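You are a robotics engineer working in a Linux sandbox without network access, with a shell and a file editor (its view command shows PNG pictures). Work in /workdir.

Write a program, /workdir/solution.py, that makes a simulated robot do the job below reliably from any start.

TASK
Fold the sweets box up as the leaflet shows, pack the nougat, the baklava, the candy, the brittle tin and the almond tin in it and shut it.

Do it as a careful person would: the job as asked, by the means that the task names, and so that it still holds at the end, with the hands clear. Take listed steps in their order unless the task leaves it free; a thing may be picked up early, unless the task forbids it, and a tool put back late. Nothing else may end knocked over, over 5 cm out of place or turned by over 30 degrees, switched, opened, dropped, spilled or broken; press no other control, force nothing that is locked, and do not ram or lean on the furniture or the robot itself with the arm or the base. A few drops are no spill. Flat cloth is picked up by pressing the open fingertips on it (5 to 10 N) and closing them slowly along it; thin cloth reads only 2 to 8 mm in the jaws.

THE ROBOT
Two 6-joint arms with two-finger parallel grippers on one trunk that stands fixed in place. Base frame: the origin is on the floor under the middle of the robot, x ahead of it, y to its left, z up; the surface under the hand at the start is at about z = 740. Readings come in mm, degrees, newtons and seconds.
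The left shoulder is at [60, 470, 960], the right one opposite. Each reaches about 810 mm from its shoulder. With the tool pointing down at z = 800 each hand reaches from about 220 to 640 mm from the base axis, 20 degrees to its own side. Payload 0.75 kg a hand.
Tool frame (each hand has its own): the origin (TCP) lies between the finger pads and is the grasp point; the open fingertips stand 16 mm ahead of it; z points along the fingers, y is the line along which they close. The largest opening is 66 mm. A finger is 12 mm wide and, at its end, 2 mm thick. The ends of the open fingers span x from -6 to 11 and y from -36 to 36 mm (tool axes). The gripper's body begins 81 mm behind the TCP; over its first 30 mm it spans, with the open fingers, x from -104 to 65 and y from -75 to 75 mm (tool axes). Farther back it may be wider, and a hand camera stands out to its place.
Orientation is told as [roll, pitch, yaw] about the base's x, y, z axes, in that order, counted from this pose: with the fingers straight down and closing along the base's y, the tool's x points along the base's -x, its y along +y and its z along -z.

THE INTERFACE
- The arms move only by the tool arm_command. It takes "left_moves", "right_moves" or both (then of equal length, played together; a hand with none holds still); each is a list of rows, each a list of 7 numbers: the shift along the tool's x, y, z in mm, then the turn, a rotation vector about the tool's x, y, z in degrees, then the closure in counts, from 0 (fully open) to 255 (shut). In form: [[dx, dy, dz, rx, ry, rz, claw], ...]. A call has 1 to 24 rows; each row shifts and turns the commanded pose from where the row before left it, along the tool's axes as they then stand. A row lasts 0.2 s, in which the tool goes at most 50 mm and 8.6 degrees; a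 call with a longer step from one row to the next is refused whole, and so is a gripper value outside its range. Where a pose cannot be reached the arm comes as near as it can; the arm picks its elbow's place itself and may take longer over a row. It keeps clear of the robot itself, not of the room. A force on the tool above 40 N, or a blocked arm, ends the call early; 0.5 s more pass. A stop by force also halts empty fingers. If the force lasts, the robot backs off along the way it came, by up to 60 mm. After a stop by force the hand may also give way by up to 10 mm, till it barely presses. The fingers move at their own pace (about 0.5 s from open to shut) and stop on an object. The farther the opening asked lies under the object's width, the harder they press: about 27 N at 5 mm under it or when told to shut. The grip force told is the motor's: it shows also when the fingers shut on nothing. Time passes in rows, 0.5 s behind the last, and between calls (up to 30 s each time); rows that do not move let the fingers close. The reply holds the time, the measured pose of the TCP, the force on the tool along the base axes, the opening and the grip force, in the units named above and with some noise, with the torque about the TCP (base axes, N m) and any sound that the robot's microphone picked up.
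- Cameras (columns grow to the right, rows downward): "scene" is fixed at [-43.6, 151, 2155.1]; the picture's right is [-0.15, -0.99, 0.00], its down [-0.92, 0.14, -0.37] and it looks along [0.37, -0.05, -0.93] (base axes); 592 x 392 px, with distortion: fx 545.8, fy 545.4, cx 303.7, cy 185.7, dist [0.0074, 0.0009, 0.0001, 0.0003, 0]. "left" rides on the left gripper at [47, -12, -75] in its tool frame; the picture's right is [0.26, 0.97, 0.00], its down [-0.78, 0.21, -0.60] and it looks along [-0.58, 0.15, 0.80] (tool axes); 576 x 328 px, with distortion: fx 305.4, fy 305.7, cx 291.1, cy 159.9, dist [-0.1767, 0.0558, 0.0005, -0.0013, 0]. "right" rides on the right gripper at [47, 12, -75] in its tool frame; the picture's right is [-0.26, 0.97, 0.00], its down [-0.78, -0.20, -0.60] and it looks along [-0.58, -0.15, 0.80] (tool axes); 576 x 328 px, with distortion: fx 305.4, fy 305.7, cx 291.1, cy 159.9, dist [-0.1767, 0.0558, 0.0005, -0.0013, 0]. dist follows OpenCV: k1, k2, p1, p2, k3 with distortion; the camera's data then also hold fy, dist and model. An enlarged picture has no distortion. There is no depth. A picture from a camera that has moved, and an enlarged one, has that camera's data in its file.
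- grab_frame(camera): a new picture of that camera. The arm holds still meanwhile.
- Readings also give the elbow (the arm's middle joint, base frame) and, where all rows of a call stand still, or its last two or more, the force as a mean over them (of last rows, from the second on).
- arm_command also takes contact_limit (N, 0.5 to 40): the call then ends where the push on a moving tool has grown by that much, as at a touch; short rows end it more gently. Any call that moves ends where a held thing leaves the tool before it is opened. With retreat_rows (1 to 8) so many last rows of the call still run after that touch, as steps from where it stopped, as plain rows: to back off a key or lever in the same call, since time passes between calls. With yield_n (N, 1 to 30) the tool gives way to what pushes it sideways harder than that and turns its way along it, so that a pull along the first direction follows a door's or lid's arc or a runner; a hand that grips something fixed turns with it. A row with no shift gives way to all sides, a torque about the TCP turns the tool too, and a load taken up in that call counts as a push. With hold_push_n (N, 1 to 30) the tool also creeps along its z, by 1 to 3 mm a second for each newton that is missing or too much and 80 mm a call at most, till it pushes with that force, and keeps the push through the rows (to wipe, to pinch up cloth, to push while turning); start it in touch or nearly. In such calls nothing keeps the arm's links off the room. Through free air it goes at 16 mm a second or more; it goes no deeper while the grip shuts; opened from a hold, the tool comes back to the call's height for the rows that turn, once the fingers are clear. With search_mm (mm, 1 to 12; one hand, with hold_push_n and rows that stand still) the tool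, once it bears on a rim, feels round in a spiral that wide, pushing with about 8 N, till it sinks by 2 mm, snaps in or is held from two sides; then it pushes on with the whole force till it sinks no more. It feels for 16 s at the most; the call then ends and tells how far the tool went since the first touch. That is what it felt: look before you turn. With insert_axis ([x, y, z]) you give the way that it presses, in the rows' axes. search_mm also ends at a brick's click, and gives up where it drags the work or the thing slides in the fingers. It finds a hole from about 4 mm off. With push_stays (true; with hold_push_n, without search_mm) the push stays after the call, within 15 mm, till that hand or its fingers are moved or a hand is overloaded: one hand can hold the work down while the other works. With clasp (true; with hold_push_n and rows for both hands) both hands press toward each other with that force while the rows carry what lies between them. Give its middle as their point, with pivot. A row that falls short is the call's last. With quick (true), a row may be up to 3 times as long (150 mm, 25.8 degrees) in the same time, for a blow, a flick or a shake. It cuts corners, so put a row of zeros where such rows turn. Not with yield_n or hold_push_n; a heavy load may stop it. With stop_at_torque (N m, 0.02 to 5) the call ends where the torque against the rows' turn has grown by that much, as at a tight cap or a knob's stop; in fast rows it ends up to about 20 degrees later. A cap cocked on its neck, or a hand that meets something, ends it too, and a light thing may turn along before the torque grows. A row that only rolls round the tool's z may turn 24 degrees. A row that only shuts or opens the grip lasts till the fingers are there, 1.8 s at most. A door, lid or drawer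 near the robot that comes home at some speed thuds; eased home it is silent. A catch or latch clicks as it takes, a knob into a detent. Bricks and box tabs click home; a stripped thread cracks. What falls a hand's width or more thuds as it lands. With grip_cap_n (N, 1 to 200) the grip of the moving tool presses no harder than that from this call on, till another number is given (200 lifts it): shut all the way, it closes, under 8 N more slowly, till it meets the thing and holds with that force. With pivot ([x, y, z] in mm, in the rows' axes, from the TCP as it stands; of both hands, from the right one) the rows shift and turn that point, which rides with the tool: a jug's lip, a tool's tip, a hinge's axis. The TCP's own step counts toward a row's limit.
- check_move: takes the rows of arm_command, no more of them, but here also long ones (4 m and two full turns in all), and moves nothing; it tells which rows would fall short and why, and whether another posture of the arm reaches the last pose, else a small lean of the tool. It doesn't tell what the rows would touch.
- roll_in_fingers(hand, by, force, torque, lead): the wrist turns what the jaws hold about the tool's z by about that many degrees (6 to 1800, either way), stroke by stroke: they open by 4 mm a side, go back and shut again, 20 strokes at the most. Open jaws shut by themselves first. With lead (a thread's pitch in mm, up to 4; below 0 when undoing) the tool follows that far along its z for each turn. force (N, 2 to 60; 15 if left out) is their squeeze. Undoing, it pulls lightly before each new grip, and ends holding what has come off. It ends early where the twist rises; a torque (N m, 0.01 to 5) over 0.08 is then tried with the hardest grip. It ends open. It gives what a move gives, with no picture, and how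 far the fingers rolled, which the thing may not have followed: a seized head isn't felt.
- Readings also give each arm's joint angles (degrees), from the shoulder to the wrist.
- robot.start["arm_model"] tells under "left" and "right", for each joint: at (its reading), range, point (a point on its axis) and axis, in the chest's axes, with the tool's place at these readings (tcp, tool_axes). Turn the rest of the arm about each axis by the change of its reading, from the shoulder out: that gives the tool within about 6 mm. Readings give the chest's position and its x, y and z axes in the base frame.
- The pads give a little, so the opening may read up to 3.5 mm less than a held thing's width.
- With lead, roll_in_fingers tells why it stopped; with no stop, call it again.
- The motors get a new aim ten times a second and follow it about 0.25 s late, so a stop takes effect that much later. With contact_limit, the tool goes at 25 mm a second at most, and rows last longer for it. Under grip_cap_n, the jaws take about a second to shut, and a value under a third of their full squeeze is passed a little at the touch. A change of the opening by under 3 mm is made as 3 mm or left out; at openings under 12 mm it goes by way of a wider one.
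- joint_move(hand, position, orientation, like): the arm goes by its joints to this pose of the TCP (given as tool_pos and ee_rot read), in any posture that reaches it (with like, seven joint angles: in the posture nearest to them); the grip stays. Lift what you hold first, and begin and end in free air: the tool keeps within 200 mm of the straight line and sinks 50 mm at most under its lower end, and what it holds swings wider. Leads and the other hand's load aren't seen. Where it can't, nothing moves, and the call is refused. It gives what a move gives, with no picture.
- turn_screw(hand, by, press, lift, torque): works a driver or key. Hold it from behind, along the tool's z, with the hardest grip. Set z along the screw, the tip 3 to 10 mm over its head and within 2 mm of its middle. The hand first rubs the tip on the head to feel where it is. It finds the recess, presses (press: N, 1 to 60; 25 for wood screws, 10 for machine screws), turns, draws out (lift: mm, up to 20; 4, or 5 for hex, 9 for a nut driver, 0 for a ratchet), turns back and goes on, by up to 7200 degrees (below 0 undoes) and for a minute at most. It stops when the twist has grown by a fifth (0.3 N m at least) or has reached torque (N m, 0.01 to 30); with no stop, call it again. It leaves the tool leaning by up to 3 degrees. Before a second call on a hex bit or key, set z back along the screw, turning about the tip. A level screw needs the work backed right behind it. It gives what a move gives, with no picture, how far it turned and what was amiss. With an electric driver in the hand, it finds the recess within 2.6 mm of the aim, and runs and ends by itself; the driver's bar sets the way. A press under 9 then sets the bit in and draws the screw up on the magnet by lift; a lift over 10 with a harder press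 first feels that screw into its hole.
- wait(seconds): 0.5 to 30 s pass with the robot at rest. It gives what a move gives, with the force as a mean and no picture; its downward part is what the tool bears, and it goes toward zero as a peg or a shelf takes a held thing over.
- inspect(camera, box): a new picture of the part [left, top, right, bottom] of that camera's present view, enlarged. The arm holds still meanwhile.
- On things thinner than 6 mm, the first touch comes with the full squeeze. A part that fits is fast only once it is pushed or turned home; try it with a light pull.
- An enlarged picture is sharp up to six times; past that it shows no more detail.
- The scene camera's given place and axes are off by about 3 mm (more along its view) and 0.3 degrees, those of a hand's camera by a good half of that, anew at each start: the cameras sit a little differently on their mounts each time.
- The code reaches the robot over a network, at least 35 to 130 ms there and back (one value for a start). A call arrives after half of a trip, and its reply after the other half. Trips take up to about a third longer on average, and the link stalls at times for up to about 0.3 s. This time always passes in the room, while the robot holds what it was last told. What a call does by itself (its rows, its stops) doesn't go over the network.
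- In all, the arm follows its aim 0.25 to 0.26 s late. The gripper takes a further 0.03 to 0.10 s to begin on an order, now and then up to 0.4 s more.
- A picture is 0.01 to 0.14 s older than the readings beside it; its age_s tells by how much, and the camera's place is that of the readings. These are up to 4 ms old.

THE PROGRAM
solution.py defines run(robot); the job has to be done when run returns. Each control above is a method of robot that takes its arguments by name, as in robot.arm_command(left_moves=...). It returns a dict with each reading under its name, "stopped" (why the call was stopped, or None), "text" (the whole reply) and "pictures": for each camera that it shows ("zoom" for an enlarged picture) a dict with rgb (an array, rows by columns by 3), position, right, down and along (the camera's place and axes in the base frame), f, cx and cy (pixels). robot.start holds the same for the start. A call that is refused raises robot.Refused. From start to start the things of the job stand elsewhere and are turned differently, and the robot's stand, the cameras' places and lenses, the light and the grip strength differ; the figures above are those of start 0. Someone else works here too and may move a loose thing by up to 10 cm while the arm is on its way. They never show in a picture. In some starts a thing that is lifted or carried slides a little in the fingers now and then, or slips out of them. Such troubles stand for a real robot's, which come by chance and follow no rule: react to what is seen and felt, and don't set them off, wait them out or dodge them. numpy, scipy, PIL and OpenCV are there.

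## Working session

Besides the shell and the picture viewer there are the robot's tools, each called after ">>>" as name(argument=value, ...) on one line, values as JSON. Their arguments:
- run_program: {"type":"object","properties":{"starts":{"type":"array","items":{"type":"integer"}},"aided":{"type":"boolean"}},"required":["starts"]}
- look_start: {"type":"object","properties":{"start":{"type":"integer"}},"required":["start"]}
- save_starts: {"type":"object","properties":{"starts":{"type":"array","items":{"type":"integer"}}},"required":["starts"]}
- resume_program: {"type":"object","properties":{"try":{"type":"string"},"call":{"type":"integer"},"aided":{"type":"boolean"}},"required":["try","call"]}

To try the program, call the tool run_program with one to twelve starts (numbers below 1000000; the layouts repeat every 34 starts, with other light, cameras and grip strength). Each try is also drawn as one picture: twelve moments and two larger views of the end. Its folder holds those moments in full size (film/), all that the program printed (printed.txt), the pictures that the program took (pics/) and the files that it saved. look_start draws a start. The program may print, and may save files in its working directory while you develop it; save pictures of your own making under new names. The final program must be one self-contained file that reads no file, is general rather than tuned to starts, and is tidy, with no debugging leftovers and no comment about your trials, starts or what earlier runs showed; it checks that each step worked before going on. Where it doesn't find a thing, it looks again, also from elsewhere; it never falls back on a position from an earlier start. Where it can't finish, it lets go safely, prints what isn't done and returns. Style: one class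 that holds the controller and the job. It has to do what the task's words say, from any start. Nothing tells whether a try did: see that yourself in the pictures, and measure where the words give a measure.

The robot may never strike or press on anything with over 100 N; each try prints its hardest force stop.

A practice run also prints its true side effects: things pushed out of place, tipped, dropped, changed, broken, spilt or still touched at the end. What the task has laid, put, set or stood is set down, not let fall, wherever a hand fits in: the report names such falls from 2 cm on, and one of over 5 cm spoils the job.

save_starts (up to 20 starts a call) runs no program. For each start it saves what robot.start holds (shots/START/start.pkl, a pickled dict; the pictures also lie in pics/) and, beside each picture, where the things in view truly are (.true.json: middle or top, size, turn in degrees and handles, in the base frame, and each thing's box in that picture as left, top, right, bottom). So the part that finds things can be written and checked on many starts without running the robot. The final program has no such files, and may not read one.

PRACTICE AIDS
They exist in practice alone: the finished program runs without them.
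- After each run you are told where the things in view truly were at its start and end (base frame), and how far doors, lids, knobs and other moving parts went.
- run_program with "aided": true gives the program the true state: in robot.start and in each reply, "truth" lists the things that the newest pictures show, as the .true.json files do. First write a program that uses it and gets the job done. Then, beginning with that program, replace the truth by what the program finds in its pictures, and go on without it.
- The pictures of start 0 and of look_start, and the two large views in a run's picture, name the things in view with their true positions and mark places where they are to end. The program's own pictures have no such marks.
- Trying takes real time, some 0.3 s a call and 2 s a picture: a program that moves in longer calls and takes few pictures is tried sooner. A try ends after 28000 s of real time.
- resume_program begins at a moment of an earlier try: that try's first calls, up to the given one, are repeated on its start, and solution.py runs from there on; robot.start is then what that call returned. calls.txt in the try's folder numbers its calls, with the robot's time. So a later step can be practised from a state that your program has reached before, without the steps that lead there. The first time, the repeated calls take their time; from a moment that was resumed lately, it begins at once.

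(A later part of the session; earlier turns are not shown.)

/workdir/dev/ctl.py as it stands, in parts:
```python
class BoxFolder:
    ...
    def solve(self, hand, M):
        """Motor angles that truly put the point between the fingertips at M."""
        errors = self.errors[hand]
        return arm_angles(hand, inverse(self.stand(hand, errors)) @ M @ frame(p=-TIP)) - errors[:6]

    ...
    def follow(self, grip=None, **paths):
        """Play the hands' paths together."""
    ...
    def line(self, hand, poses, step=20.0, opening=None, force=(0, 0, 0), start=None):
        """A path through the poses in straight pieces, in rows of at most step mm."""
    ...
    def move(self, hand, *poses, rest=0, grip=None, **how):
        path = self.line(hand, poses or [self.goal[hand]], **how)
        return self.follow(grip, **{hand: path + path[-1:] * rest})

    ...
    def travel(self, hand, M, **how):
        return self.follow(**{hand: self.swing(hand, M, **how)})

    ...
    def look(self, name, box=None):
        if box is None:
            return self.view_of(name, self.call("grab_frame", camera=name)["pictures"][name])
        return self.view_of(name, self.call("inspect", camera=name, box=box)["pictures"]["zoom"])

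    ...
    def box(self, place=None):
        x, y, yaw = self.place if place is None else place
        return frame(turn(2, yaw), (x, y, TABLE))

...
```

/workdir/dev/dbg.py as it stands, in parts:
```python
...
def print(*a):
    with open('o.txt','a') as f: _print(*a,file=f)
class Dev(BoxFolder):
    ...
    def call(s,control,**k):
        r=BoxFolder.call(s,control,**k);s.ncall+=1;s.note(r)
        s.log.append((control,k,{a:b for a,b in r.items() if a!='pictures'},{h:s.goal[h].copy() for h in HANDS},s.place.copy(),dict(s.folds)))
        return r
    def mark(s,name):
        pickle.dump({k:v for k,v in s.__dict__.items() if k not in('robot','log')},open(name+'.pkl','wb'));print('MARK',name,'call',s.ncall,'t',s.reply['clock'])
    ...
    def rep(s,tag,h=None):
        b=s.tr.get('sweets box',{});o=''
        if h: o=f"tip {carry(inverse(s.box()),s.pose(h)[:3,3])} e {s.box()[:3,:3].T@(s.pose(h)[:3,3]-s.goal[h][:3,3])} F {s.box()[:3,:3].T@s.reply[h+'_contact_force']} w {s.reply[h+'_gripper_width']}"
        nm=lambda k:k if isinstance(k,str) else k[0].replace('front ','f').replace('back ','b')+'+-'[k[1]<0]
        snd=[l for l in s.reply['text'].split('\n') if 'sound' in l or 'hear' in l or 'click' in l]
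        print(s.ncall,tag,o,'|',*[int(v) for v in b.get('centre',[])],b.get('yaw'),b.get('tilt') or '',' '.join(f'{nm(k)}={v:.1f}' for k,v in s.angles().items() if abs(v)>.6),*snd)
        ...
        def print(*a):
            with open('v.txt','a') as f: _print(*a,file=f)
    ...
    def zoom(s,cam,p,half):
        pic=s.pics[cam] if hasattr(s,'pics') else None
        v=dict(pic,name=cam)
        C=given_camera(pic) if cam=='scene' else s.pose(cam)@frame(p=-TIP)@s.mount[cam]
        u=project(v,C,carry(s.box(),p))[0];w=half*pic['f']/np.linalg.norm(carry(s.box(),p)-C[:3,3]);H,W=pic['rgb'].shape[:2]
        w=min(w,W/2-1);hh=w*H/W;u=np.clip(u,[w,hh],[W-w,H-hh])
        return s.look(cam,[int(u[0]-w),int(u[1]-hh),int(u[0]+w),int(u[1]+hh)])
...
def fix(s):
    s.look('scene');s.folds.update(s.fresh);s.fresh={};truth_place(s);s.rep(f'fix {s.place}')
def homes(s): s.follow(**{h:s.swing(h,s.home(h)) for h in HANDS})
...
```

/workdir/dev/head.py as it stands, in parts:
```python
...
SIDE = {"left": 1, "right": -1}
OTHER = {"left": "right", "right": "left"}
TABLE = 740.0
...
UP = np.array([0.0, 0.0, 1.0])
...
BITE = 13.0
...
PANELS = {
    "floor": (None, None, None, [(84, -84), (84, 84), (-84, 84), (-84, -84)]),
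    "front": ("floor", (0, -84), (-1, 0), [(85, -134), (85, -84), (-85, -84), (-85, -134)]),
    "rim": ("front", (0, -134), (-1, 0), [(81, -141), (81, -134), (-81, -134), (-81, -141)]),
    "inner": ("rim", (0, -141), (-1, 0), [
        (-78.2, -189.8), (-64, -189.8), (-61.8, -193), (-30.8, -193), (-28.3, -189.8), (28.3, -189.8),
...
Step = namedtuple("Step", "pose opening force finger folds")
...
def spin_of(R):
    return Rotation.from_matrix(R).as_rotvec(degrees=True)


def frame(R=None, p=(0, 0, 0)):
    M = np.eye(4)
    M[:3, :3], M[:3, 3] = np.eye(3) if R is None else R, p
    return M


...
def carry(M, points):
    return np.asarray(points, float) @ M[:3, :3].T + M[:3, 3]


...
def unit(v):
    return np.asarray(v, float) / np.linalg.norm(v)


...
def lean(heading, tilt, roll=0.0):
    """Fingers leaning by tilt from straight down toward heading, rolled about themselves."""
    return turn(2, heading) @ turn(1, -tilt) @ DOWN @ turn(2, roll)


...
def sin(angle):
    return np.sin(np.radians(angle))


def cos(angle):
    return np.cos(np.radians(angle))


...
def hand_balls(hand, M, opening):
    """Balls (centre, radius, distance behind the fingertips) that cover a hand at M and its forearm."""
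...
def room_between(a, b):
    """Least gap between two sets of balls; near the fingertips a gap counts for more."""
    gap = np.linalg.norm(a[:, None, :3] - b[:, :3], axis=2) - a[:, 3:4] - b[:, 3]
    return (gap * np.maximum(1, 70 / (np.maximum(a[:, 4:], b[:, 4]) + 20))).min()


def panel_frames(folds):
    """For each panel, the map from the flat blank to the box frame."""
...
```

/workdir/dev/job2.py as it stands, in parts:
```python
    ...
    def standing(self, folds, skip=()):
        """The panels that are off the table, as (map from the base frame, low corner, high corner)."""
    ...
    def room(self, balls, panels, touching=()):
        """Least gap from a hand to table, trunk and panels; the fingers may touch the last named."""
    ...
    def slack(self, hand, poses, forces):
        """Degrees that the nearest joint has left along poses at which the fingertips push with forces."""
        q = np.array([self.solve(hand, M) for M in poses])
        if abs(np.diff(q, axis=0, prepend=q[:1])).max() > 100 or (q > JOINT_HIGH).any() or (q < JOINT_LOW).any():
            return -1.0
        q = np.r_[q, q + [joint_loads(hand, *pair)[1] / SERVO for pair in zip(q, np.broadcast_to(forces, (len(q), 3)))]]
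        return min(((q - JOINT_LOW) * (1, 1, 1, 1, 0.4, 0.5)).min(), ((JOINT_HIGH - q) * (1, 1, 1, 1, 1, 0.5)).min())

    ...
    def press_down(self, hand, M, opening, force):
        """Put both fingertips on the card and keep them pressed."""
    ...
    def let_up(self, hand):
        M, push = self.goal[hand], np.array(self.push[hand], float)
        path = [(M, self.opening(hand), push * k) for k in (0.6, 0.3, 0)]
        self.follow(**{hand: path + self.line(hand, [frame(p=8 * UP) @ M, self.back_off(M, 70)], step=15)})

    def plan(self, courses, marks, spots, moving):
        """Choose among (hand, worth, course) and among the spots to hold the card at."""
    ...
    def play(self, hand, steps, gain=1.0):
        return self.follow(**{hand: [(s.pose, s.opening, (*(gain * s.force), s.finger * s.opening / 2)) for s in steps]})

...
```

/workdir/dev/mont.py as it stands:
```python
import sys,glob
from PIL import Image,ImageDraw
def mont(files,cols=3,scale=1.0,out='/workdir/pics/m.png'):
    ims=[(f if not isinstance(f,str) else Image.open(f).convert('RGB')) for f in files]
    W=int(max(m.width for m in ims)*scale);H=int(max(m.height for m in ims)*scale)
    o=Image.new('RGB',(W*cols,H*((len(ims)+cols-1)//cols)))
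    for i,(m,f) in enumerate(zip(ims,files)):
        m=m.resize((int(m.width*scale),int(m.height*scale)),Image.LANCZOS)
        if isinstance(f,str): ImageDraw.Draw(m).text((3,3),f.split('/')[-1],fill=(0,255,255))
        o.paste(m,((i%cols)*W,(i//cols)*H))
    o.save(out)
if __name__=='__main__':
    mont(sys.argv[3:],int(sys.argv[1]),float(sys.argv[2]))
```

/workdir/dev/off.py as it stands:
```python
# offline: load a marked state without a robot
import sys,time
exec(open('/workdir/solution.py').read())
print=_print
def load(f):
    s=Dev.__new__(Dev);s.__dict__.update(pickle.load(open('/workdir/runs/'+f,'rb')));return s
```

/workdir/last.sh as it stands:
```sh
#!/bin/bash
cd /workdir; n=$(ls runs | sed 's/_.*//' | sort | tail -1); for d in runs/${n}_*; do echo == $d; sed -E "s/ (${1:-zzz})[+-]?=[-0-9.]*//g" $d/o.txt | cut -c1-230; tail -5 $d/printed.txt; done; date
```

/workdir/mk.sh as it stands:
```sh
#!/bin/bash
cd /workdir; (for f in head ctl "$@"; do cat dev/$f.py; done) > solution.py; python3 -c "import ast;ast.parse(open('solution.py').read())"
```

View /workdir/runs/045_start11/pics/600_zoom.png

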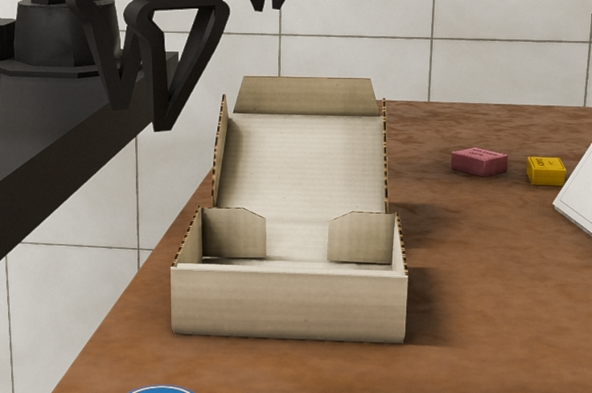

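```bash
cd /workdir && python3 - <<'E'
import json
t=json.load(open('shots/11/pics/000_scene.true.json'))
for x in (t if isinstance(t,list) else t.get('things',t)): print(x)
E
```

```text
{'name': 'sweets box', 'centre': [406.0, 5.0, 741.0], 'size': [168.0, 168.0, 3.0], 'yaw': 2.0, 'tilt': 0, 'foot_top_z': [740.0, 743.0], 'box': [287, 203, 378, 235]}
{'name': 'nougat', 'centre': [379.0, 410.0, 750.0], 'size': [55.0, 40.0, 20.0], 'yaw': -50.0, 'tilt': 0, 'foot_top_z': [740.0, 760.0], 'box': [328, 162, 351, 174]}
{'name': 'sweets box inside', 'top': [406.0, 7.0, 743.0], 'size': [141.0, 131.0], 'yaw': 2.0}
{'name': 'baklava', 'centre': [578.0, 377.0, 750.0], 'size': [50.0, 42.0, 21.0], 'yaw': 137.0, 'tilt': 0, 'foot_top_z': [740.0, 761.0], 'box': [400, 167, 426, 180]}
{'name': 'candy', 'centre': [650.0, 348.0, 750.0], 'size': [56.0, 36.0, 20.0], 'yaw': -89.0, 'tilt': 0, 'foot_top_z': [740.0, 760.0], 'box': [433, 170, 451, 184]}
{'name': 'brittle tin', 'centre': [679.0, -324.0, 750.0], 'size': [50.0, 50.0, 20.0], 'yaw': 46.0, 'tilt': 0, 'foot_top_z': [740.0, 760.0], 'box': [501, 293, 546, 326]}
{'name': 'almond tin', 'centre': [353.0, -310.0, 750.0], 'size': [50.0, 50.0, 20.0], 'yaw': 44.0, 'tilt': 0, 'foot_top_z': [740.0, 760.0], 'box': [256, 269, 293, 298]}
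{'name': 'sweets box left front ear', 'centre': [301.0, -109.0, 741.0], 'handles': [[312.0, -131.0, 741.0]], 'moves': 'turns', 'axis': [-1.0, -0.04, 0.0], 'pivot': [299.0, -80.0, 741.0], 'now': -0.0, 'shut_open': [90.0, 0.0], 'box': [257, 229, 285, 243]}
{'name': 'sweets box front wall', 'centre': [410.0, -104.0, 741.0], 'moves': 'turns', 'axis': [-1.0, -0.04, 0.0], 'pivot': [409.0, -79.0, 741.0], 'now': -0.0, 'shut_open': [90.0, 0.0], 'box': [282, 231, 380, 247]}
{'name': 'sweets box left side', 'centre': [297.0, 1.0, 741.0], 'moves': 'turns', 'axis': [-0.04, 1.0, 0.0], 'pivot': [322.0, 2.0, 741.0], 'now': 0.0, 'shut_open': [90.0, 0.0], 'box': [261, 203, 299, 231]}
{'name': 'sweets box wall top', 'centre': [411.0, -132.0, 741.0], 'moves': 'turns', 'axis': [-1.0, -0.04, 0.0], 'pivot': [411.0, -129.0, 741.0], 'now': -0.0, 'shut_open': [90.0, 0.0], 'box': [283, 241, 377, 247]}
{'name': 'sweets box inner wall', 'centre': [412.0, -160.0, 741.0], 'handles': [[413.0, -177.0, 741.0]], 'moves': 'turns', 'axis': [-1.0, -0.04, 0.0], 'pivot': [411.0, -136.0, 741.0], 'now': -0.0, 'shut_open': [90.0, 0.0], 'box': [280, 242, 377, 259]}
{'name': 'sweets box right front ear', 'centre': [519.0, -101.0, 741.0], 'handles': [[516.0, -123.0, 741.0]], 'moves': 'turns', 'axis': [-1.0, -0.04, 0.0], 'pivot': [519.0, -71.0, 741.0], 'now': -0.0, 'shut_open': [90.0, 0.0], 'box': [380, 234, 406, 249]}
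{'name': 'sweets box left back ear', 'centre': [293.0, 110.0, 741.0], 'handles': [[302.0, 132.0, 741.0]], 'moves': 'turns', 'axis': [1.0, 0.04, 0.0], 'pivot': [293.0, 82.0, 741.0], 'now': 0.0, 'shut_open': [90.0, 0.0], 'box': [277, 196, 300, 203]}
{'name': 'sweets box right side', 'centre': [515.0, 9.0, 741.0], 'moves': 'turns', 'axis': [0.04, -1.0, 0.0], 'pivot': [490.0, 8.0, 741.0], 'now': 0.0, 'shut_open': [90.0, 0.0], 'box': [377, 207, 406, 237]}
{'name': 'sweets box back wall', 'centre': [402.0, 114.0, 741.0], 'moves': 'turns', 'axis': [1.0, 0.04, 0.0], 'pivot': [403.0, 89.0, 741.0], 'now': -0.0, 'shut_open': [90.0, 0.0], 'box': [299, 197, 377, 207]}
```

```bash
cd /workdir && cat > dev/job3.py <<'E'

    def lid_step(self, R, rest, reach, angle):
        """The shut fingertips on the outside of the lid, which points angle from flat."""
        back = np.interp(angle, (sum(rest), max(112, sum(rest) + 35)), (rest[0], 90))
        folds = {"back": back, "lid": angle - back}
        F = self.box() @ panel_frames(folds)["lid"]
        along, inward = F[:3, 1], F[:3, 2]
        clear = np.degrees(np.arctan2(R[:, 2] @ inward, -R[:, 2] @ along))
        short = max(0, 12 - clear)
        depth = np.interp(clear, (15, 50), (BITE + 5, 158 - reach))
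        tip = carry(F, (0, 292.5 - depth * cos(short), -depth * sin(short))) - inward * 4 * abs(R[:, 0] @ inward)
        return Step(frame(R, tip), 0, inward * 170 / (175 - depth), 0, folds)

    def lid_plan(self, goal, reach):
        rest, heading = (self.folds["back"], self.folds["lid"]), self.place[2] - 90
        hand = "left" if cos(self.place[2]) > 0 else "right"
        courses = [(hand, -abs(tilt - 45) / 5 - abs(aside) / 10, partial(self.lid_step, lean(heading + aside * SIDE[hand], tilt, roll), rest, reach))
                   for tilt in (30, 38, 45, 52) for aside in (0, 15, 30) for roll in (0, 90, 180, 270)]
        return self.plan(courses, np.linspace(sum(rest), goal, 5), [((0, -80, 53.5), 0)], ["back", "lid"])

    def raise_back(self, goal=118):
        """Stand the back wall up."""
        start = self.folds["back"] + self.folds["lid"]
        hand, course, *hold = self.lid_plan(goal, 70)
        first = course(start)
        wide = frame(p=-12 * unit(first.force)) @ first.pose
        self.travel(hand, wide @ frame(p=(0, 0, -40)), opening=0, floor=TABLE + 190)
        self.press_down(OTHER[hand], *hold, -21 * UP)
        self.move(hand, wide, step=10)
        for part in np.array_split(np.linspace(start, goal, 25), 4):
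            self.play(hand, [course(u) for u in part])
            self.rep(f'up {part[-1]:.0f}', hand)
        self.call("wait", seconds=10)
        self.play(hand, [course(u) for u in np.linspace(goal, 55, 14)], 0)
        self.rep('down', hand)
        self.move(hand, self.goal[hand] @ frame(p=(0, 0, -50)), step=15)
        self.folds.update(back=58, lid=12)
        self.let_up(OTHER[hand])

    def flap_step(self, R, lid, flap):
        """The shut fingertips on the outside of the flap."""
        folds = {"back": 90, "lid": lid, "flap": flap}
        F = self.box() @ panel_frames(folds)["flap"]
        tip = carry(F, (0, 292.5 + 28, -3 * abs(R[:, 0] @ F[:3, 2])))
        tip[2] = max(tip[2], TABLE + 61)
        return Step(frame(R, tip), 0, F[:3, 2] * np.clip((flap - self.folds["flap"]) / 8, 0, 4), 0, folds)

    def shut(self):
        start = self.folds["back"] + self.folds["lid"]
        hand, course, *hold = self.lid_plan(150, 60)
        front = OTHER[hand]
        first = course(start)
        wide = frame(p=-12 * unit(first.force)) @ first.pose
        self.travel(hand, wide @ frame(p=(0, 0, -40)), opening=0, floor=TABLE + 230)
        self.press_down(front, *hold, -21 * UP)
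        self.move(hand, wide, step=10)
        for part in np.array_split(np.linspace(start, 152, 25), 5):
            self.play(hand, [course(u) for u in part])
            self.rep(f'up {part[-1]:.0f}', hand)
        self.zoom('scene', (0, 0, 60), 170)
        self.mark('ajar')
        self.tuck_flap(hand, course)

    def tuck_flap(self, hand, course):
        front, rest = OTHER[hand], self.folds["flap"]
        stages = [(62, rest - 25), (62, rest), (68, 105), (73, 103), (78, 100)]
        options = [lean(self.place[2] + 90 + aside * SIDE[front], tilt, roll) for aside in (0, 15, 30) for tilt in (40, 48, 55) for roll in (0, 90, 180, 270)]
        R = max(options, key=lambda R: min(8, self.slack(front, [self.flap_step(R, *s).pose for s in stages], (0, 0, 0))) + 5 * R[:, 2] @ self.box()[:3, 1]
                - np.linalg.norm(spin_of(R.T @ self.goal[front][:3, :3])) / 20)
        print('flap R', R[:, 2], R[:, 0])
        M, push = self.goal[front], np.array(self.push[front], float)
        first = self.flap_step(R, *stages[0]).pose
        path = [(M, 0, push * k) for k in (0.6, 0.3, 0)]
        self.follow(**{front: path + self.line(front, [frame(p=8 * UP) @ M, frame(p=-35 * self.box()[:3, 1] + 25 * UP) @ M, first], step=12)})
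        self.rep('ready', front)
        for a, b in zip(stages, stages[1:]):
            marks = np.linspace(a, b, 6)[1:]
            self.follow(**{front: [(s.pose, 0, s.force) for m in marks for s in [self.flap_step(R, *m)]],
                           hand: [(s.pose, 0, s.force) for m in marks for s in [course(90 + m[0])]]})
            self.rep(f'flap {b}', front)
            self.rep(f'     ', hand)
        self.zoom('scene', (0, -40, 60), 130)
        self.move(front, self.goal[front] @ frame(p=(0, 0, -50)), step=10)
        self.rep('off', hand)
        self.play(hand, [course(u) for u in np.linspace(168, 180, 6)])
        self.rep('down', hand)
        for g in (2, 4, 6):
            self.play(hand, [course(180)] * 2, g)
            self.rep(f'press {g}', hand)
        self.zoom('scene', (0, -40, 60), 130)
        self.mark('pressed')
        self.call("wait", seconds=15)
        self.let_up(hand)
        self.rep('free', hand)
E
cat > dev/e1.py <<'E'
STATE='045_start11/end.pkl'
def exp(s):
    s.raise_back()
    homes(s);fix(s);s.mark('back')
    s.zoom('scene',(0,50,80),220)
    s.shut()
    homes(s);fix(s)
    s.zoom('scene',(0,0,40),140)
    s.call('wait',seconds=20);fix(s)
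E
./mk.sh job job2 job3 dbg e1 && python3 - <<'E'
exec(open('/workdir/dev/off.py').read())
s=load('045_start11/end.pkl')
t=time.time();s.lid_plan(118,70);print(time.time()-t)
s.folds.update(back=58,lid=12);s.lid_plan(150,60)
E
```

```text
plan ['back', 'lid'] 18 [18.  0.] left [ 0.  -0.7 -0.7] [18. -1.] [  1.7 -76.   54.7] [ 0.1  0.2 -1. ] 0
0.27573513984680176
plan ['back', 'lid'] 12.4 [18.  0.] left [ 0.  -0.7 -0.7] [12.4 -3. ] [  0.2 -76.8  56.7] [ 0.   0.7 -0.7] 0
```

>>> resume_program(try="045_start11", call=528, aided=true)

```text
start 11: the program ran to its end; ended at 984 s after 55 calls; force stops 0; side effects: none; picture: runs/046_start11/film.png
truly, at the start (base frame, mm): sweets box middle [406.0, 5.0, 741.0], turned 2.0 degrees; nougat middle [379.0, 410.0, 750.0], turned -50.0 degrees; sweets box inside top [406.0, 7.0, 743.0], turned 2.0 degrees; baklava middle [578.0, 377.0, 750.0], turned 137.0 degrees; candy middle [650.0, 348.0, 750.0], turned -89.0 degrees; brittle tin middle [679.0, -324.0, 750.0], turned 46.0 degrees; almond tin middle [353.0, -310.0, 750.0], turned 44.0 degrees; sweets box left front ear middle [301.0, -109.0, 741.0], turned to -0.0 degrees (shut 90.0, open 0.0); sweets box front wall middle [410.0, -104.0, 741.0], turned to -0.0 degrees (shut 90.0, open 0.0); sweets box left side middle [297.0, 1.0, 741.0], turned to 0.0 degrees (shut 90.0, open 0.0); sweets box wall top middle [411.0, -132.0, 741.0], turned to -0.0 degrees (shut 90.0, open 0.0); sweets box inner wall middle [412.0, -160.0, 741.0], turned to -0.0 degrees (shut 90.0, open 0.0); sweets box right front ear middle [519.0, -101.0, 741.0], turned to -0.0 degrees (shut 90.0, open 0.0); sweets box left back ear middle [293.0, 110.0, 741.0],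 turned to 0.0 degrees (shut 90.0, open 0.0); sweets box right side middle [515.0, 9.0, 741.0], turned to 0.0 degrees (shut 90.0, open 0.0); sweets box back wall middle [402.0, 114.0, 741.0], turned to -0.0 degrees (shut 90.0, open 0.0)
truly, at the end (base frame, mm): sweets box middle [411.0, -77.0, 741.0], turned 3.0 degrees; nougat middle [379.0, 410.0, 750.0], turned -50.0 degrees; baklava middle [578.0, 377.0, 750.0], turned 137.0 degrees; candy middle [650.0, 348.0, 750.0], turned -89.0 degrees; brittle tin middle [679.0, -324.0, 750.0], turned 46.0 degrees; almond tin middle [353.0, -310.0, 750.0], turned 44.0 degrees; sweets box wall top middle [416.0, -158.0, 792.0], turned to 81.6 degrees (shut 90.0, open 0.0); sweets box front wall middle [416.0, -161.0, 767.0], turned to 89.5 degrees (shut 90.0, open 0.0); sweets box inner wall middle [415.0, -154.0, 768.0], turned to 97.5 degrees (shut 90.0, open 0.0); sweets box lid flap middle [408.0, -21.0, 946.0], turned to 34.7 degrees (shut 90.0, open 0.0); sweets box left side middle [327.0, -82.0, 767.0], turned to 89.1 degrees (shut 90.0, open 0.0); sweets box left lid wing middle [327.0, -8.0, 855.0], turned to 89.9 degrees (shut 90.0, open 0.0); sweets box lid middle [406.0, 16.0, 857.0], turned to 54.0 degrees (shut 90.0, open 0.0); sweets box right side middle [495.0, -72.0, 767.0], turned to 89.1 degrees (shut 90.0, open 0.0); sweets box back wall middle [405.0, 23.0, 761.0], turned to 51.7 degrees (shut 90.0, open 0.0); sweets box right lid wing middle [485.0, 1.0, 855.0], turned to 94.8 degrees (shut 90.0, open 0.0)
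truly, parts that move: sweets box left front ear turns from 90 (shut) to 0 (open) degrees: -0 at the start, -0 to -0 on the way, -0 at the end; sweets box front wall turns from 90 (shut) to 0 (open) degrees: -0 at the start, -0 to 90.5 on the way, 89.5 at the end; sweets box left side turns from 90 (shut) to 0 (open) degrees: 0 at the start, 0 to 89.1 on the way, 89.1 at the end; sweets box wall top turns from 90 (shut) to 0 (open) degrees: -0 at the start, -0 to 82.1 on the way, 81.6 at the end; sweets box inner wall turns from 90 (shut) to 0 (open) degrees: -0 at the start, -0 to 97.5 on the way, 97.5 at the end; sweets box right front ear turns from 90 (shut) to 0 (open) degrees: -0 at the start, -0 to -0 on the way, -0 at the end; sweets box left back ear turns from 90 (shut) to 0 (open) degrees: 0 at the start, 0 to 90.2 on the way, 87.5 at the end; sweets box right side turns from 90 (shut) to 0 (open) degrees: 0 at the start, 0 to 89.1 on the way, 89.1 at the end
```

```bash
cd /workdir && ./last.sh 'fear|side|front|rim|inner'
```

```text
== runs/046_start11
plan ['back', 'lid'] 18 [18.  0.] left [ 0.  -0.7 -0.7] [18. -1.] [  1.7 -76.   54.7] [ 0.1  0.2 -1. ] 0
536 press tip [  1.2 -75.9  55.3] e [ 0.1  0.1 -0.3] F [ 1.3  0.9 20.6] w 0.0 | 408 -69 741 3.0  flap=78.4 lid=-0.8 wing-=90.0 wing+=94.9 bear-=87.5 bear+=88.7
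538 up 49 tip [ -1.1 215.9 140.4] e [-1.1 -1.8  2.7] F [ 0.1  0.9 -3.1] w 0.0 | 408 -69 742 3.0  flap=78.4 lid=3.1 wing-=90.0 wing+=94.9 bear-=87.4 bear+=88.7
539 up 72 tip [ -1.5 147.1 154.6] e [-1.5 -1.6  0.4] F [-2.2  3.2  1.1] w 0.0 | 408 -69 742 3.0 1 flap=78.4 lid=6.2 wing-=90.0 wing+=94.9 back=64.8 bear-=87.5
540 up 95 tip [ -3.3  91.2 120.5] e [-3.3 -1.4 -0.4] F [-2.9  3.5  1.4] w 0.0 | 408 -69 743 3.0 1 lid=6.8 wing-=90.0 wing+=94.9 flap=78.4 back=84.7 bear-=89.2 bear+=89.2
541 up 118 tip [  0.9  54.  115.1] e [0.9 0.6 0. ] F [-2.7  5.9  0.7] w 0.0 | 408 -70 743 3.0 1 lid=27.2 wing+=94.9 wing-=90.0 flap=78.4 back=90.5 bear+=90.1 bear-=90.1
543 down tip [ -0.8 202.9 147.6] e [-0.8 -0.1 -2.7] F [ 2.6 -3.1 -0.5] w 0.0 | 408 -70 742 3.0  flap=78.4 lid=12.8 wing+=94.8 wing-=89.9 bear-=87.5 bear+=89.4
547 fix [408.  -69.9   3.4]  | 408 -70 741 3.0  flap=78.4 lid=12.7 wing-=89.9 wing+=94.8 back=44.0 bear-=87.4
MARK back call 547 t 901.0
plan ['back', 'lid'] 12.4 [18.  0.] left [ 0.  -0.7 -0.7] [12.4 -3. ] [  0.2 -76.8  56.7] [ 0.   0.7 -0.7] 0
556 press tip [ -0.7 -75.7  58.4] e [ 0.1 -0.6 -0.3] F [ 1.  1. 17.] w 0.0 | 408 -69 742 4.0  flap=78.4 lid=12.6 wing+=94.8 wing-=89.9 bear-=87.4 bear+=89.4
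559 up 73 tip [ -2.4 147.1 149.9] e [-2.4 -2.3  1.3] F [-2.8  2.9  0.6] w 0.0 | 408 -69 742 4.0  lid=13.9 flap=78.4 wing-=89.9 wing+=94.8 back=59.7 bear-=87.4
560 up 92 tip [ -4.4  96.  116.1] e [-4.4 -3.5  0.1] F [-1.6  2.7  1. ] w 0.0 | 408 -69 742 4.0  lid=16.4 wing-=89.9 wing+=94.8 flap=78.4 back=77.8 bear-=88.6 bear+=89.4
561 up 112 tip [ -2.3  63.1 108.4] e [-2.3 -0.9 -0.2] F [-2.9  4.1  1.3] w 0.0 | 408 -69 742 4.0  lid=24.0 wing-=89.9 wing+=94.8 back=90.5 flap=78.4 bear-=90.0 bear+=90.0
562 up 132 tip [-2.2 44.  95.7] e [-2.2 -0.8 -1.8] F [-2.9  4.5  2.2] w 0.0 | 408 -69 742 3.0  lid=44.3 back=90.5 wing-=89.9 flap=78.4 wing+=94.8 bear-=90.1 bear+=90.1
563 up 152 tip [-1.8 33.5 82.1] e [-1.8  1.4 -0.3] F [-5.2 11.6  6.5] w 0.0 | 408 -70 741 3.0  lid=62.3 flap=78.2 back=90.6 wing-=89.9 wing+=94.8 bear-=90.2 bear+=90.4
MARK ajar call 564 t 925.1
flap R [-0.   0.8 -0.6] [ 0.  -0.6 -0.8]
565 ready tip [  0.1 -80.8 118.1] e [0.1 1.5 1.4] F [-2.9 -1.5  1.7] w 0.0 | 410 -74 741 2.0  flap=75.6 lid=60.7 back=90.5 wing-=89.9 wing+=94.8 bear-=90.1 bear+=90.3
566 flap (62, 78.4) tip [  1.3 -75.2 107.9] e [ 1.3 -0.4  2.3] F [-3.2 -2.6  2.2] w 0.0 | 410 -74 741 2.0  flap=84.7 lid=61.8 back=90.3 wing-=89.9 wing+=94.8 bear-=89.8 bear+=89.8
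566       tip [-0.3 31.2 82.9] e [-0.3 -0.9  0.4] F [-0.8  1.1  0.9] w 0.0 | 410 -74 741 2.0  flap=84.7 lid=61.8 back=90.3 wing-=89.9 wing+=94.8 bear-=89.8 bear+=89.8
567 flap (68, 105) tip [ -0.9 -64.9  87.2] e [-0.9  4.1  3.6] F [-3.  -3.1  1.5] w 0.0 | 411 -63 741 3.0  lid=78.3 flap=87.0 back=86.1 wing-=89.9 wing+=94.8 bear-=89.3 bear+=89.3
567       tip [ 0.7 30.5 75.5] e [ 0.7  1.1 -1.7] F [-2.2  4.5  1.5] w 0.0 | 411 -63 741 3.0  lid=78.3 flap=87.0 back=86.1 wing-=89.9 wing+=94.8 bear-=89.3 bear+=89.3
568 flap (73, 103) tip [  0.4 -71.6  72.6] e [0.4 0.7 2.3] F [-0.7 -4.6  2.9] w 0.0 | 411 -62 741 3.0  flap=90.7 lid=74.2 back=90.0 wing-=89.9 wing+=94.8 bear-=89.6 bear+=89.6
568       tip [ 1.2 26.4 75.8] e [ 1.2 -1.   3.1] F [-4.2  7.2  7. ] w 0.0 | 411 -62 741 3.0  flap=90.7 lid=74.2 back=90.0 wing-=89.9 wing+=94.8 bear-=89.6 bear+=89.6
569 flap (78, 100) tip [  1.6 -75.4  63.5] e [ 1.6 -0.5  2.5] F [-0.3 -3.1 -0.2] w 0.0 | 413 -64 741 3.0  flap=92.8 lid=73.6 back=90.5 wing-=89.9 wing+=94.8 bear-=90.1 bear+=90.1
569       tip [ 2.9 24.3 75.8] e [ 2.9 -1.5  7.9] F [-3.5  7.8 10.9] w 0.0 | 413 -64 741 3.0  flap=92.8 lid=73.6 back=90.5 wing-=89.9 wing+=94.8 bear-=90.1 bear+=90.1
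571 off tip [ 3.2 23.9 75.8] e [ 3.2 -2.   7.9] F [-3.6  4.6  8.9] w 0.0 | 413 -64 741 3.0  lid=73.6 flap=92.7 back=90.5 wing-=89.9 wing+=94.8 bear-=90.1 bear+=90.1
572 down tip [ 2.6 21.2 62.9] e [ 2.6 -2.6  6.8] F [-2.   4.7  7.4] w 0.0 | 413 -65 741 2.0  lid=85.3 flap=43.4 back=90.5 wing-=89.9 bear-=90.0 wing+=94.8 bear+=90.0
573 press 2 tip [ 2.9 20.8 62.7] e [ 2.9 -3.   6.5] F [0.7 0.9 7.9] w 0.0 | 413 -65 741 2.0  lid=85.4 flap=42.0 back=90.5 wing-=89.9 bear-=90.1 wing+=94.8 bear+=90.1
574 press 4 tip [ 2.8 20.8 62.6] e [ 2.8 -3.   6.4] F [ 0.3 -0.6  9.9] w 0.0 | 413 -65 741 2.0  lid=85.7 flap=40.4 back=90.5 wing-=89.9 bear-=90.0 wing+=94.8 bear+=90.0
575 press 6 tip [ 3.  20.8 61.7] e [ 3.  -3.   5.5] F [ 1.7 -1.7 13.7] w 0.0 | 413 -65 741 2.0  lid=86.4 flap=34.0 back=90.4 wing-=89.9 bear-=89.9 wing+=94.8 bear+=89.9
MARK pressed call 576 t 941.4
578 free tip [  0.2  49.8 119. ] e [ 0.2 -0.8 -1.8] F [ 2.9 -2.2 -1.1] w 0.0 | 411 -77 741 3.0  lid=57.0 wing-=89.9 wing+=94.8 flap=34.7 back=68.4 bear-=88.0 bear+=88.3
580 fix [411.  -77.    3.4]  | 411 -77 741 3.0  flap=34.7 lid=54.0 wing-=89.9 back=51.7 wing+=94.8 bear-=87.5
583 fix [410.9 -77.1   3.3]  | 411 -77 741 3.0  flap=34.7 wing-=89.9 lid=54.0 back=51.7 wing+=94.8
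MARK end call 583 t 983.5
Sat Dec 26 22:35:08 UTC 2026
```

```bash
cd /workdir && ls runs/046_start11/pics && python3 dev/mont.py 2 1 runs/046_start11/pics/*zoom.png
```

```text
602_zoom.json
602_zoom.png
622_scene.json
622_scene.png
623_zoom.json
623_zoom.png
639_zoom.json
639_zoom.png
645_zoom.json
645_zoom.png
651_zoom.json
651_zoom.png
656_scene.json
656_scene.png
657_zoom.json
657_zoom.png
659_scene.json
659_scene.png
```

View /workdir/pics/m.png

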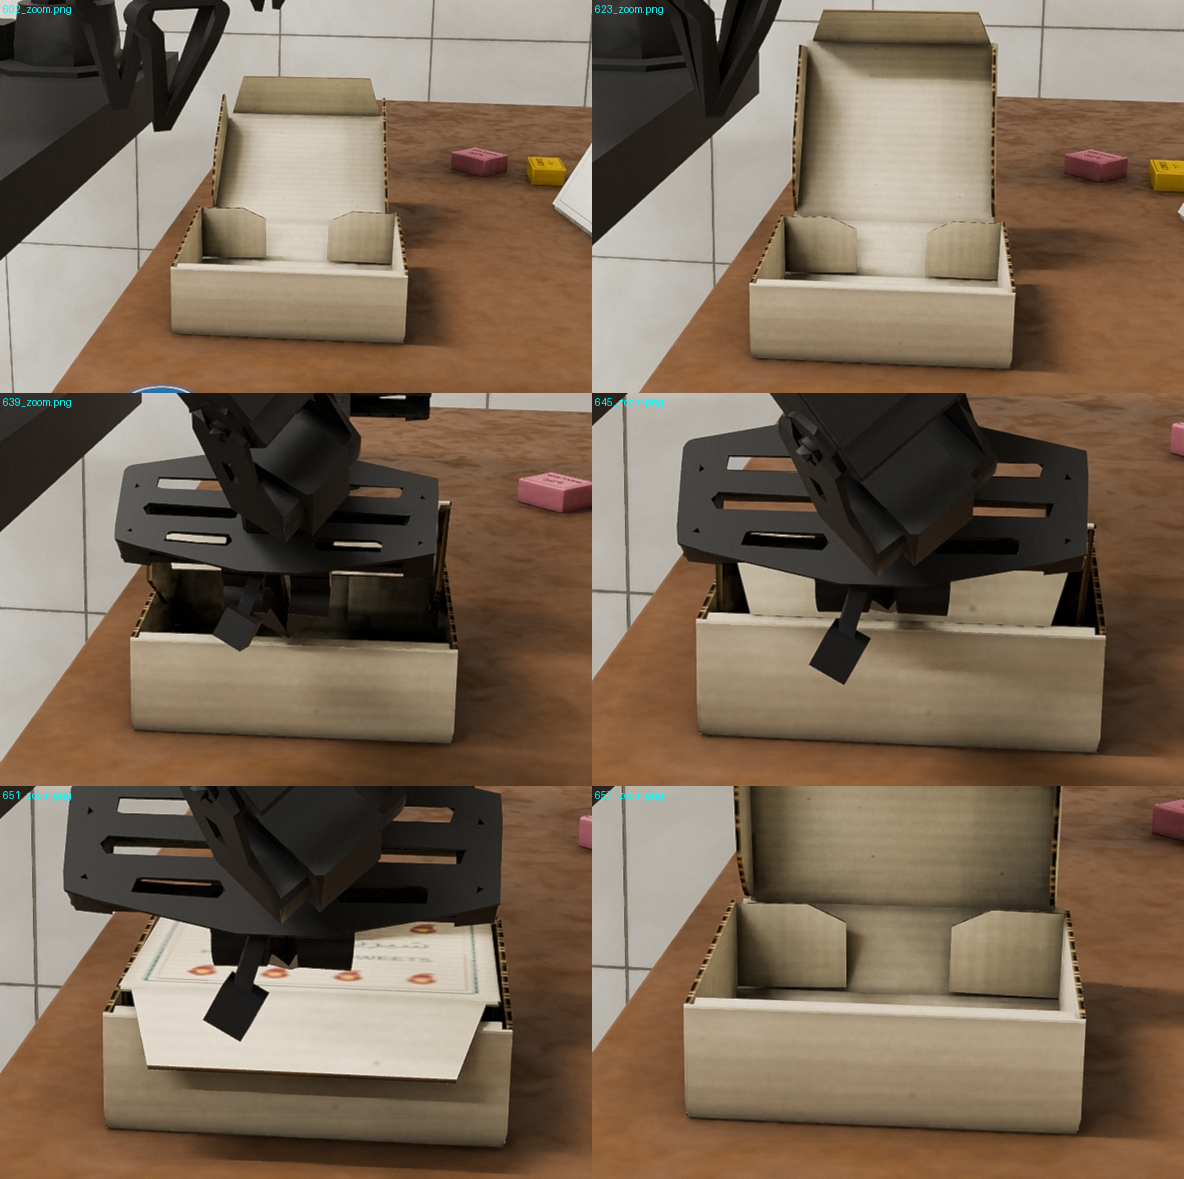

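```bash
cd /workdir && python3 - <<'E'
import re
t=open('dev/job3.py').read()
t=t[:t.index('    def flap_step')]+'''    def horn_pose(self, roll, tilt):
        """The shut fingertips on the rim, leaning out from the box by tilt."""
        R = lean(self.place[2] + 90, tilt, roll)
        return frame(R, carry(self.box(), (0, -81, 53.8))) @ frame(p=(4.5 * np.sign(R[2, 0]), 0, 0))

    def shut(self, roll=180):
        start = self.folds["back"] + self.folds["lid"]
        hand, course, *hold = self.lid_plan(150, 75)
        front = OTHER[hand]
        first = course(start)
        wide = frame(p=-12 * unit(first.force)) @ first.pose
        self.travel(hand, wide @ frame(p=(0, 0, -40)), opening=0, floor=TABLE + 230)
        self.press_down(front, self.horn_pose(roll, 45), 0, -18 * UP)
        shift, push = self.goal[front][:3, 3] - self.horn_pose(roll, 45)[:3, 3], self.push[front]
        self.move(hand, wide, step=10)
        for part in np.array_split(np.linspace(start, 142, 21), 3):
            self.play(hand, [course(u) for u in part])
            self.rep(f'up {part[-1]:.0f}', hand)
        self.mark('ajar')
        stages = [(52, 45), (58, 38), (62, 26), (66, 20), (70, 20), (74, 23), (79, 29)]
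        for a, b in zip(stages, stages[1:]):
            marks = np.linspace(a, b, 5)[1:]
            self.follow(**{front: [(frame(p=shift) @ self.horn_pose(roll, m[1]), 0, push) for m in marks],
                           hand: [(s.pose, 0, 1.5 * s.force) for m in marks for s in [course(90 + m[0])]]})
            self.rep(f'horn {b}', front)
            self.rep(f'     ', hand)
        self.zoom('scene', (0, -40, 60), 130)
        self.look(front)
        M = self.goal[front]
        self.follow(**{front: [(M, 0, push * k) for k in (0.6, 0.3, 0)] + self.line(front, [frame(p=4 * UP - 10 * self.box()[:3, 1]) @ M, frame(p=40 * UP - 60 * self.box()[:3, 1]) @ M], step=10)})
        self.rep('off', hand)
        self.play(hand, [course(u) for u in np.linspace(169, 180, 6)], 1.5)
        self.rep('down', hand)
        for g in (3, 6):
            self.play(hand, [course(180)] * 2, g)
            self.rep(f'press {g}', hand)
        self.zoom('scene', (0, -40, 60), 130)
        self.mark('pressed')
        self.call("wait", seconds=15)
        self.let_up(hand)
        self.rep('free', hand)
'''
open('dev/job3.py','w').write(t)
E
cat > dev/e1.py <<'E'
STATE='046_start11/back.pkl'
def exp(s):
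    s.shut()
    homes(s);fix(s)
    s.zoom('scene',(0,0,40),140)
    s.call('wait',seconds=20);fix(s)
E
./mk.sh job job2 job3 dbg e1 && python3 - <<'E'
exec(open('/workdir/dev/off.py').read())
s=load('046_start11/back.pkl')
hand,course,*hold=s.lid_plan(150,75)
for roll in (0,180):
  for l,t in [(40,45),(52, 45), (58, 38), (62, 26), (66, 20), (70, 20), (74, 23), (79, 29)]:
    M=s.horn_pose(roll,t);b=hand_balls('right',M,0);f={**s.folds,'back':90,'lid':l}
    print(roll,l,t,s.solve('right',M),round(s.slack('right',[M],(0,0,-18)),1),round(s.room(b[b[:,4]>15],s.standing(f,set(PANELS)-{'lid'})),1),round(s.room(b,s.standing(f,set(PANELS)-{'flap'})),1),round(room_between(b,hand_balls('left',course(90+l).pose,0)),1))
E
```

```text
plan ['back', 'lid'] 12.4 [18.  0.] left [ 0.  -0.7 -0.7] [12.4 -3. ] [  0.2 -76.8  56.7] [ 0.   0.7 -0.7] 0
0 40 45 [  24.7   31.6  109.2   73.1   43.9 -122.3] 13.3 62.0 46.1 105.6
0 52 45 [  24.7   31.6  109.2   73.1   43.9 -122.3] 13.3 59.0 30.4 91.8
0 58 38 [  27.4   30.2  107.2   61.7   40.7 -109.8] 12.1 47.4 11.3 66.0
0 62 26 [ 32.2  29.5 102.2  39.4  40.  -86.1] 12.0 25.9 -0.4 30.5
0 66 20 [ 34.6  30.1  99.2  28.7  42.1 -75. ] 12.8 14.0 -7.4 13.0
0 70 20 [ 34.6  30.1  99.2  28.7  42.1 -75. ] 12.8 9.9 -4.6 9.2
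0 74 23 [ 33.4  29.7 100.8  33.9  40.8 -80.4] 12.3 10.8 -7.0 12.9
0 79 29 [ 30.9  29.5 103.6  45.   39.5 -92. ] 11.8 11.0 -7.0 25.7
180 40 45 [ 24.2  32.  109.6  73.6  44.   56.5] 13.3 45.0 38.8 135.9
180 52 45 [ 24.2  32.  109.6  73.6  44.   56.5] 13.3 45.0 30.4 126.7
180 58 38 [ 26.8  30.4 107.7  62.3  40.6  68.8] 12.0 37.4 11.3 116.0
180 62 26 [ 31.5  29.5 103.   39.9  39.7  92.7] 11.9 24.3 -0.4 96.1
180 66 20 [ 33.9  29.9 100.   29.1  41.7 103.9] 12.7 14.0 -7.4 84.7
180 70 20 [ 33.9  29.9 100.   29.1  41.7 103.9] 12.7 9.9 -4.6 80.2
180 74 23 [ 32.7  29.6 101.6  34.4  40.5  98.5] 12.2 10.8 -7.0 80.0
180 79 29 [ 30.3  29.5 104.3  45.6  39.3  86.7] 11.7 11.0 -7.0 84.4
```

>>> resume_program(try="046_start11", call=547, aided=true)

```text
start 11: the program ran to its end; ended at 980 s after 30 calls; force stops 0; side effects: none; picture: runs/047_start11/film.png
truly, at the start (base frame, mm): sweets box middle [406.0, 5.0, 741.0], turned 2.0 degrees; nougat middle [379.0, 410.0, 750.0], turned -50.0 degrees; sweets box inside top [406.0, 7.0, 743.0], turned 2.0 degrees; baklava middle [578.0, 377.0, 750.0], turned 137.0 degrees; candy middle [650.0, 348.0, 750.0], turned -89.0 degrees; brittle tin middle [679.0, -324.0, 750.0], turned 46.0 degrees; almond tin middle [353.0, -310.0, 750.0], turned 44.0 degrees; sweets box left front ear middle [301.0, -109.0, 741.0], turned to -0.0 degrees (shut 90.0, open 0.0); sweets box front wall middle [410.0, -104.0, 741.0], turned to -0.0 degrees (shut 90.0, open 0.0); sweets box left side middle [297.0, 1.0, 741.0], turned to 0.0 degrees (shut 90.0, open 0.0); sweets box wall top middle [411.0, -132.0, 741.0], turned to -0.0 degrees (shut 90.0, open 0.0); sweets box inner wall middle [412.0, -160.0, 741.0],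 turned to -0.0 degrees (shut 90.0, open 0.0); sweets box right front ear middle [519.0, -101.0, 741.0], turned to -0.0 degrees (shut 90.0, open 0.0); sweets box left back ear middle [293.0, 110.0, 741.0], turned to 0.0 degrees (shut 90.0, open 0.0); sweets box right side middle [515.0, 9.0, 741.0], turned to 0.0 degrees (shut 90.0, open 0.0); sweets box back wall middle [402.0, 114.0, 741.0], turned to -0.0 degrees (shut 90.0, open 0.0)
truly, at the end (base frame, mm): sweets box middle [411.0, -112.0, 741.0], turned 3.0 degrees; nougat middle [379.0, 410.0, 750.0], turned -50.0 degrees; baklava middle [578.0, 377.0, 750.0], turned 137.0 degrees; candy middle [650.0, 348.0, 750.0], turned -89.0 degrees; brittle tin middle [679.0, -324.0, 750.0], turned 46.0 degrees; almond tin middle [353.0, -310.0, 750.0], turned 44.0 degrees; sweets box wall top middle [415.0, -193.0, 792.0], turned to 81.8 degrees (shut 90.0, open 0.0); sweets box front wall middle [415.0, -196.0, 767.0], turned to 89.5 degrees (shut 90.0, open 0.0); sweets box inner wall middle [415.0, -189.0, 768.0], turned to 97.3 degrees (shut 90.0, open 0.0); sweets box left side middle [327.0, -116.0, 767.0], turned to 88.8 degrees (shut 90.0, open 0.0); sweets box lid flap middle [407.0, -30.0, 939.0], turned to 79.0 degrees (shut 90.0, open 0.0); sweets box left lid wing middle [328.0, -26.0, 860.0], turned to 89.9 degrees (shut 90.0, open 0.0); sweets box right side middle [495.0, -108.0, 767.0], turned to 88.9 degrees (shut 90.0, open 0.0); sweets box lid middle [406.0, -3.0, 859.0], turned to 45.0 degrees (shut 90.0, open 0.0); sweets box left back ear middle [351.0, -33.0, 767.0], turned to 87.5 degrees (shut 90.0, open 0.0); sweets box right lid wing middle [485.0, -19.0, 860.0], turned to 94.7 degrees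 (shut 90.0, open 0.0)
truly, parts that move: sweets box left front ear turns from 90 (shut) to 0 (open) degrees: -0 at the start, -0 to -0 on the way, -0 at the end; sweets box front wall turns from 90 (shut) to 0 (open) degrees: -0 at the start, -0 to 90.5 on the way, 89.5 at the end; sweets box left side turns from 90 (shut) to 0 (open) degrees: 0 at the start, 0 to 88.9 on the way, 88.8 at the end; sweets box wall top turns from 90 (shut) to 0 (open) degrees: -0 at the start, -0 to 82.1 on the way, 81.8 at the end; sweets box inner wall turns from 90 (shut) to 0 (open) degrees: -0 at the start, -0 to 97.3 on the way, 97.3 at the end; sweets box right front ear turns from 90 (shut) to 0 (open) degrees: -0 at the start, -0 to -0 on the way, -0 at the end; sweets box left back ear turns from 90 (shut) to 0 (open) degrees: 0 at the start, 0 to 94.4 on the way, 87.5 at the end; sweets box right side turns from 90 (shut) to 0 (open) degrees: 0 at the start, 0 to 88.9 on the way, 88.9 at the end
```

```bash
cd /workdir && ./last.sh 'fear|side|front|rim|inner|wing|bear'; n=$(ls runs | tail -1); python3 dev/mont.py 2 1 $(ls runs/$n/pics/*zoom.png runs/$n/pics/*right.png | tail -4)
```

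```text
== runs/047_start11
plan ['back', 'lid'] 12.4 [18.  0.] left [ 0.  -0.7 -0.7] [12.4 -3. ] [  0.2 -76.8  56.7] [ 0.   0.7 -0.7] 0
552 press tip [  0.2 -78.1  57.8] e [ 0.  -0.2 -0.2] F [ 4.   1.9 14.1] w 0.0 | 408 -70 741 3.0  flap=78.4 lid=12.7
555 up 82 tip [ -2.5 120.2 145.3] e [-2.5 -2.7  0.8] F [-2.2  1.7  0.5] w 0.0 | 408 -70 742 3.0  lid=15.5 flap=78.4 back=68.0
556 up 112 tip [ -1.4  56.3 122.6] e [-1.4 -2.2 -0. ] F [-3.   4.5  1.7] w 0.0 | 408 -70 742 3.0  lid=24.0 flap=78.4 back=90.5
557 up 142 tip [-1.3 24.9 97.7] e [-1.3 -1.1 -1.9] F [-2.6  5.1  2.9] w 0.0 | 408 -70 742 3.0  lid=54.4 flap=78.4 back=90.5
MARK ajar call 557 t 921.3
558 horn (58, 38) tip [  0.1 -78.1  57.3] e [-0.1 -0.6 -0.3] F [ 1.3  1.3 12.2] w 0.0 | 408 -70 742 3.0  lid=60.1 flap=78.4 back=90.5
558       tip [-1.5 20.7 92.5] e [-1.5 -0.8 -1.2] F [-2.5  4.3  3.5] w 0.0 | 408 -70 742 3.0  lid=60.1 flap=78.4 back=90.5
559 horn (62, 26) tip [  0.4 -78.1  55.9] e [ 0.2 -1.1 -0.9] F [-0.5 -0.1 16.3] w 0.0 | 408 -71 741 3.0  lid=61.1 flap=85.6 back=90.5
559       tip [-0.5 19.3 90.2] e [-0.5  0.4  0.8] F [-4.6  9.3  6.1] w 0.0 | 408 -71 741 3.0  lid=61.1 flap=85.6 back=90.5
560 horn (66, 20) tip [  0.2 -78.   55.3] e [ 0.  -1.2 -1.1] F [-2.8 -2.  21.4] w 0.0 | 408 -71 741 3.0  lid=65.5 flap=99.0 back=90.5
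560       tip [ 0.  16.8 85.8] e [0.  0.3 0.7] F [-4.   7.4  5.6] w 0.0 | 408 -71 741 3.0  lid=65.5 flap=99.0 back=90.5
561 horn (70, 20) tip [  0.2 -78.1  55.4] e [-0.  -1.3 -1. ] F [ 1.   1.6 17. ] w 0.0 | 409 -71 741 3.0  lid=69.5 flap=103.3 back=90.5
561       tip [-0.  14.8 81.4] e [-0.   0.4  0.9] F [-3.8  6.6  5.7] w 0.0 | 409 -71 741 3.0  lid=69.5 flap=103.3 back=90.5
562 horn (74, 23) tip [ -0.1 -86.5  53. ] e [-0.2 -9.6 -3.6] F [ 2.8 -1.8 13.5] w 0.0 | 409 -71 741 3.0  flap=95.9 lid=74.2 back=90.5
562       tip [ 0.4 13.4 76.3] e [0.4 0.7 0.5] F [-2.6  5.7  4.9] w 0.0 | 409 -71 741 3.0  flap=95.9 lid=74.2 back=90.5
563 horn (79, 29) tip [  0.4 -86.6  52.4] e [ 0.2 -9.5 -4.6] F [ 0.1 -4.4 20.6] w 0.0 | 409 -71 741 3.0  lid=74.0 flap=96.2 back=90.7
563       tip [ 1.4 11.4 76.2] e [1.4 0.5 6.4] F [-6.9 13.5 12.6] w 0.0 | 409 -71 741 3.0  lid=74.0 flap=96.2 back=90.7
566 off tip [ 3.3  9.2 76.6] e [ 3.3 -1.7  6.8] F [-3.   4.2  8.2] w 0.0 | 411 -73 741 2.0  lid=74.0 flap=94.8 back=90.7
567 down tip [ 7.5  2.3 76.5] e [ 7.5 -6.5 20.3] F [-4.3  7.3 16.2] w 0.0 | 415 -80 741 2.0  lid=74.1 flap=94.7 back=90.6
568 press 3 tip [ 7.7  2.8 76.4] e [ 7.7 -6.  20.3] F [-0.6  2.6 15.6] w 0.0 | 416 -81 741 2.0  lid=75.2 flap=93.5 back=89.5
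569 press 6 tip [ 7.7  3.1 76. ] e [ 7.7 -5.7 19.9] F [ 0.   2.  19.4] w 0.0 | 416 -81 741 2.0  lid=75.6 flap=93.0 back=89.2
MARK pressed call 570 t 936.7
572 free tip [  0.7  35.9 117.9] e [ 0.7  0.3 -2.9] F [ 3.4 -3.7 -1.5] w 0.0 | 411 -112 741 3.0  lid=52.0 flap=79.0 back=63.2
574 fix [ 411.1 -112.1    2.7]  | 411 -112 741 3.0  flap=79.0 lid=45.0
577 fix [ 411.1 -112.1    2.7]  | 411 -112 741 3.0  flap=79.0 lid=45.0
MARK end call 577 t 979.5
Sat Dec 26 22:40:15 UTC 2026
```

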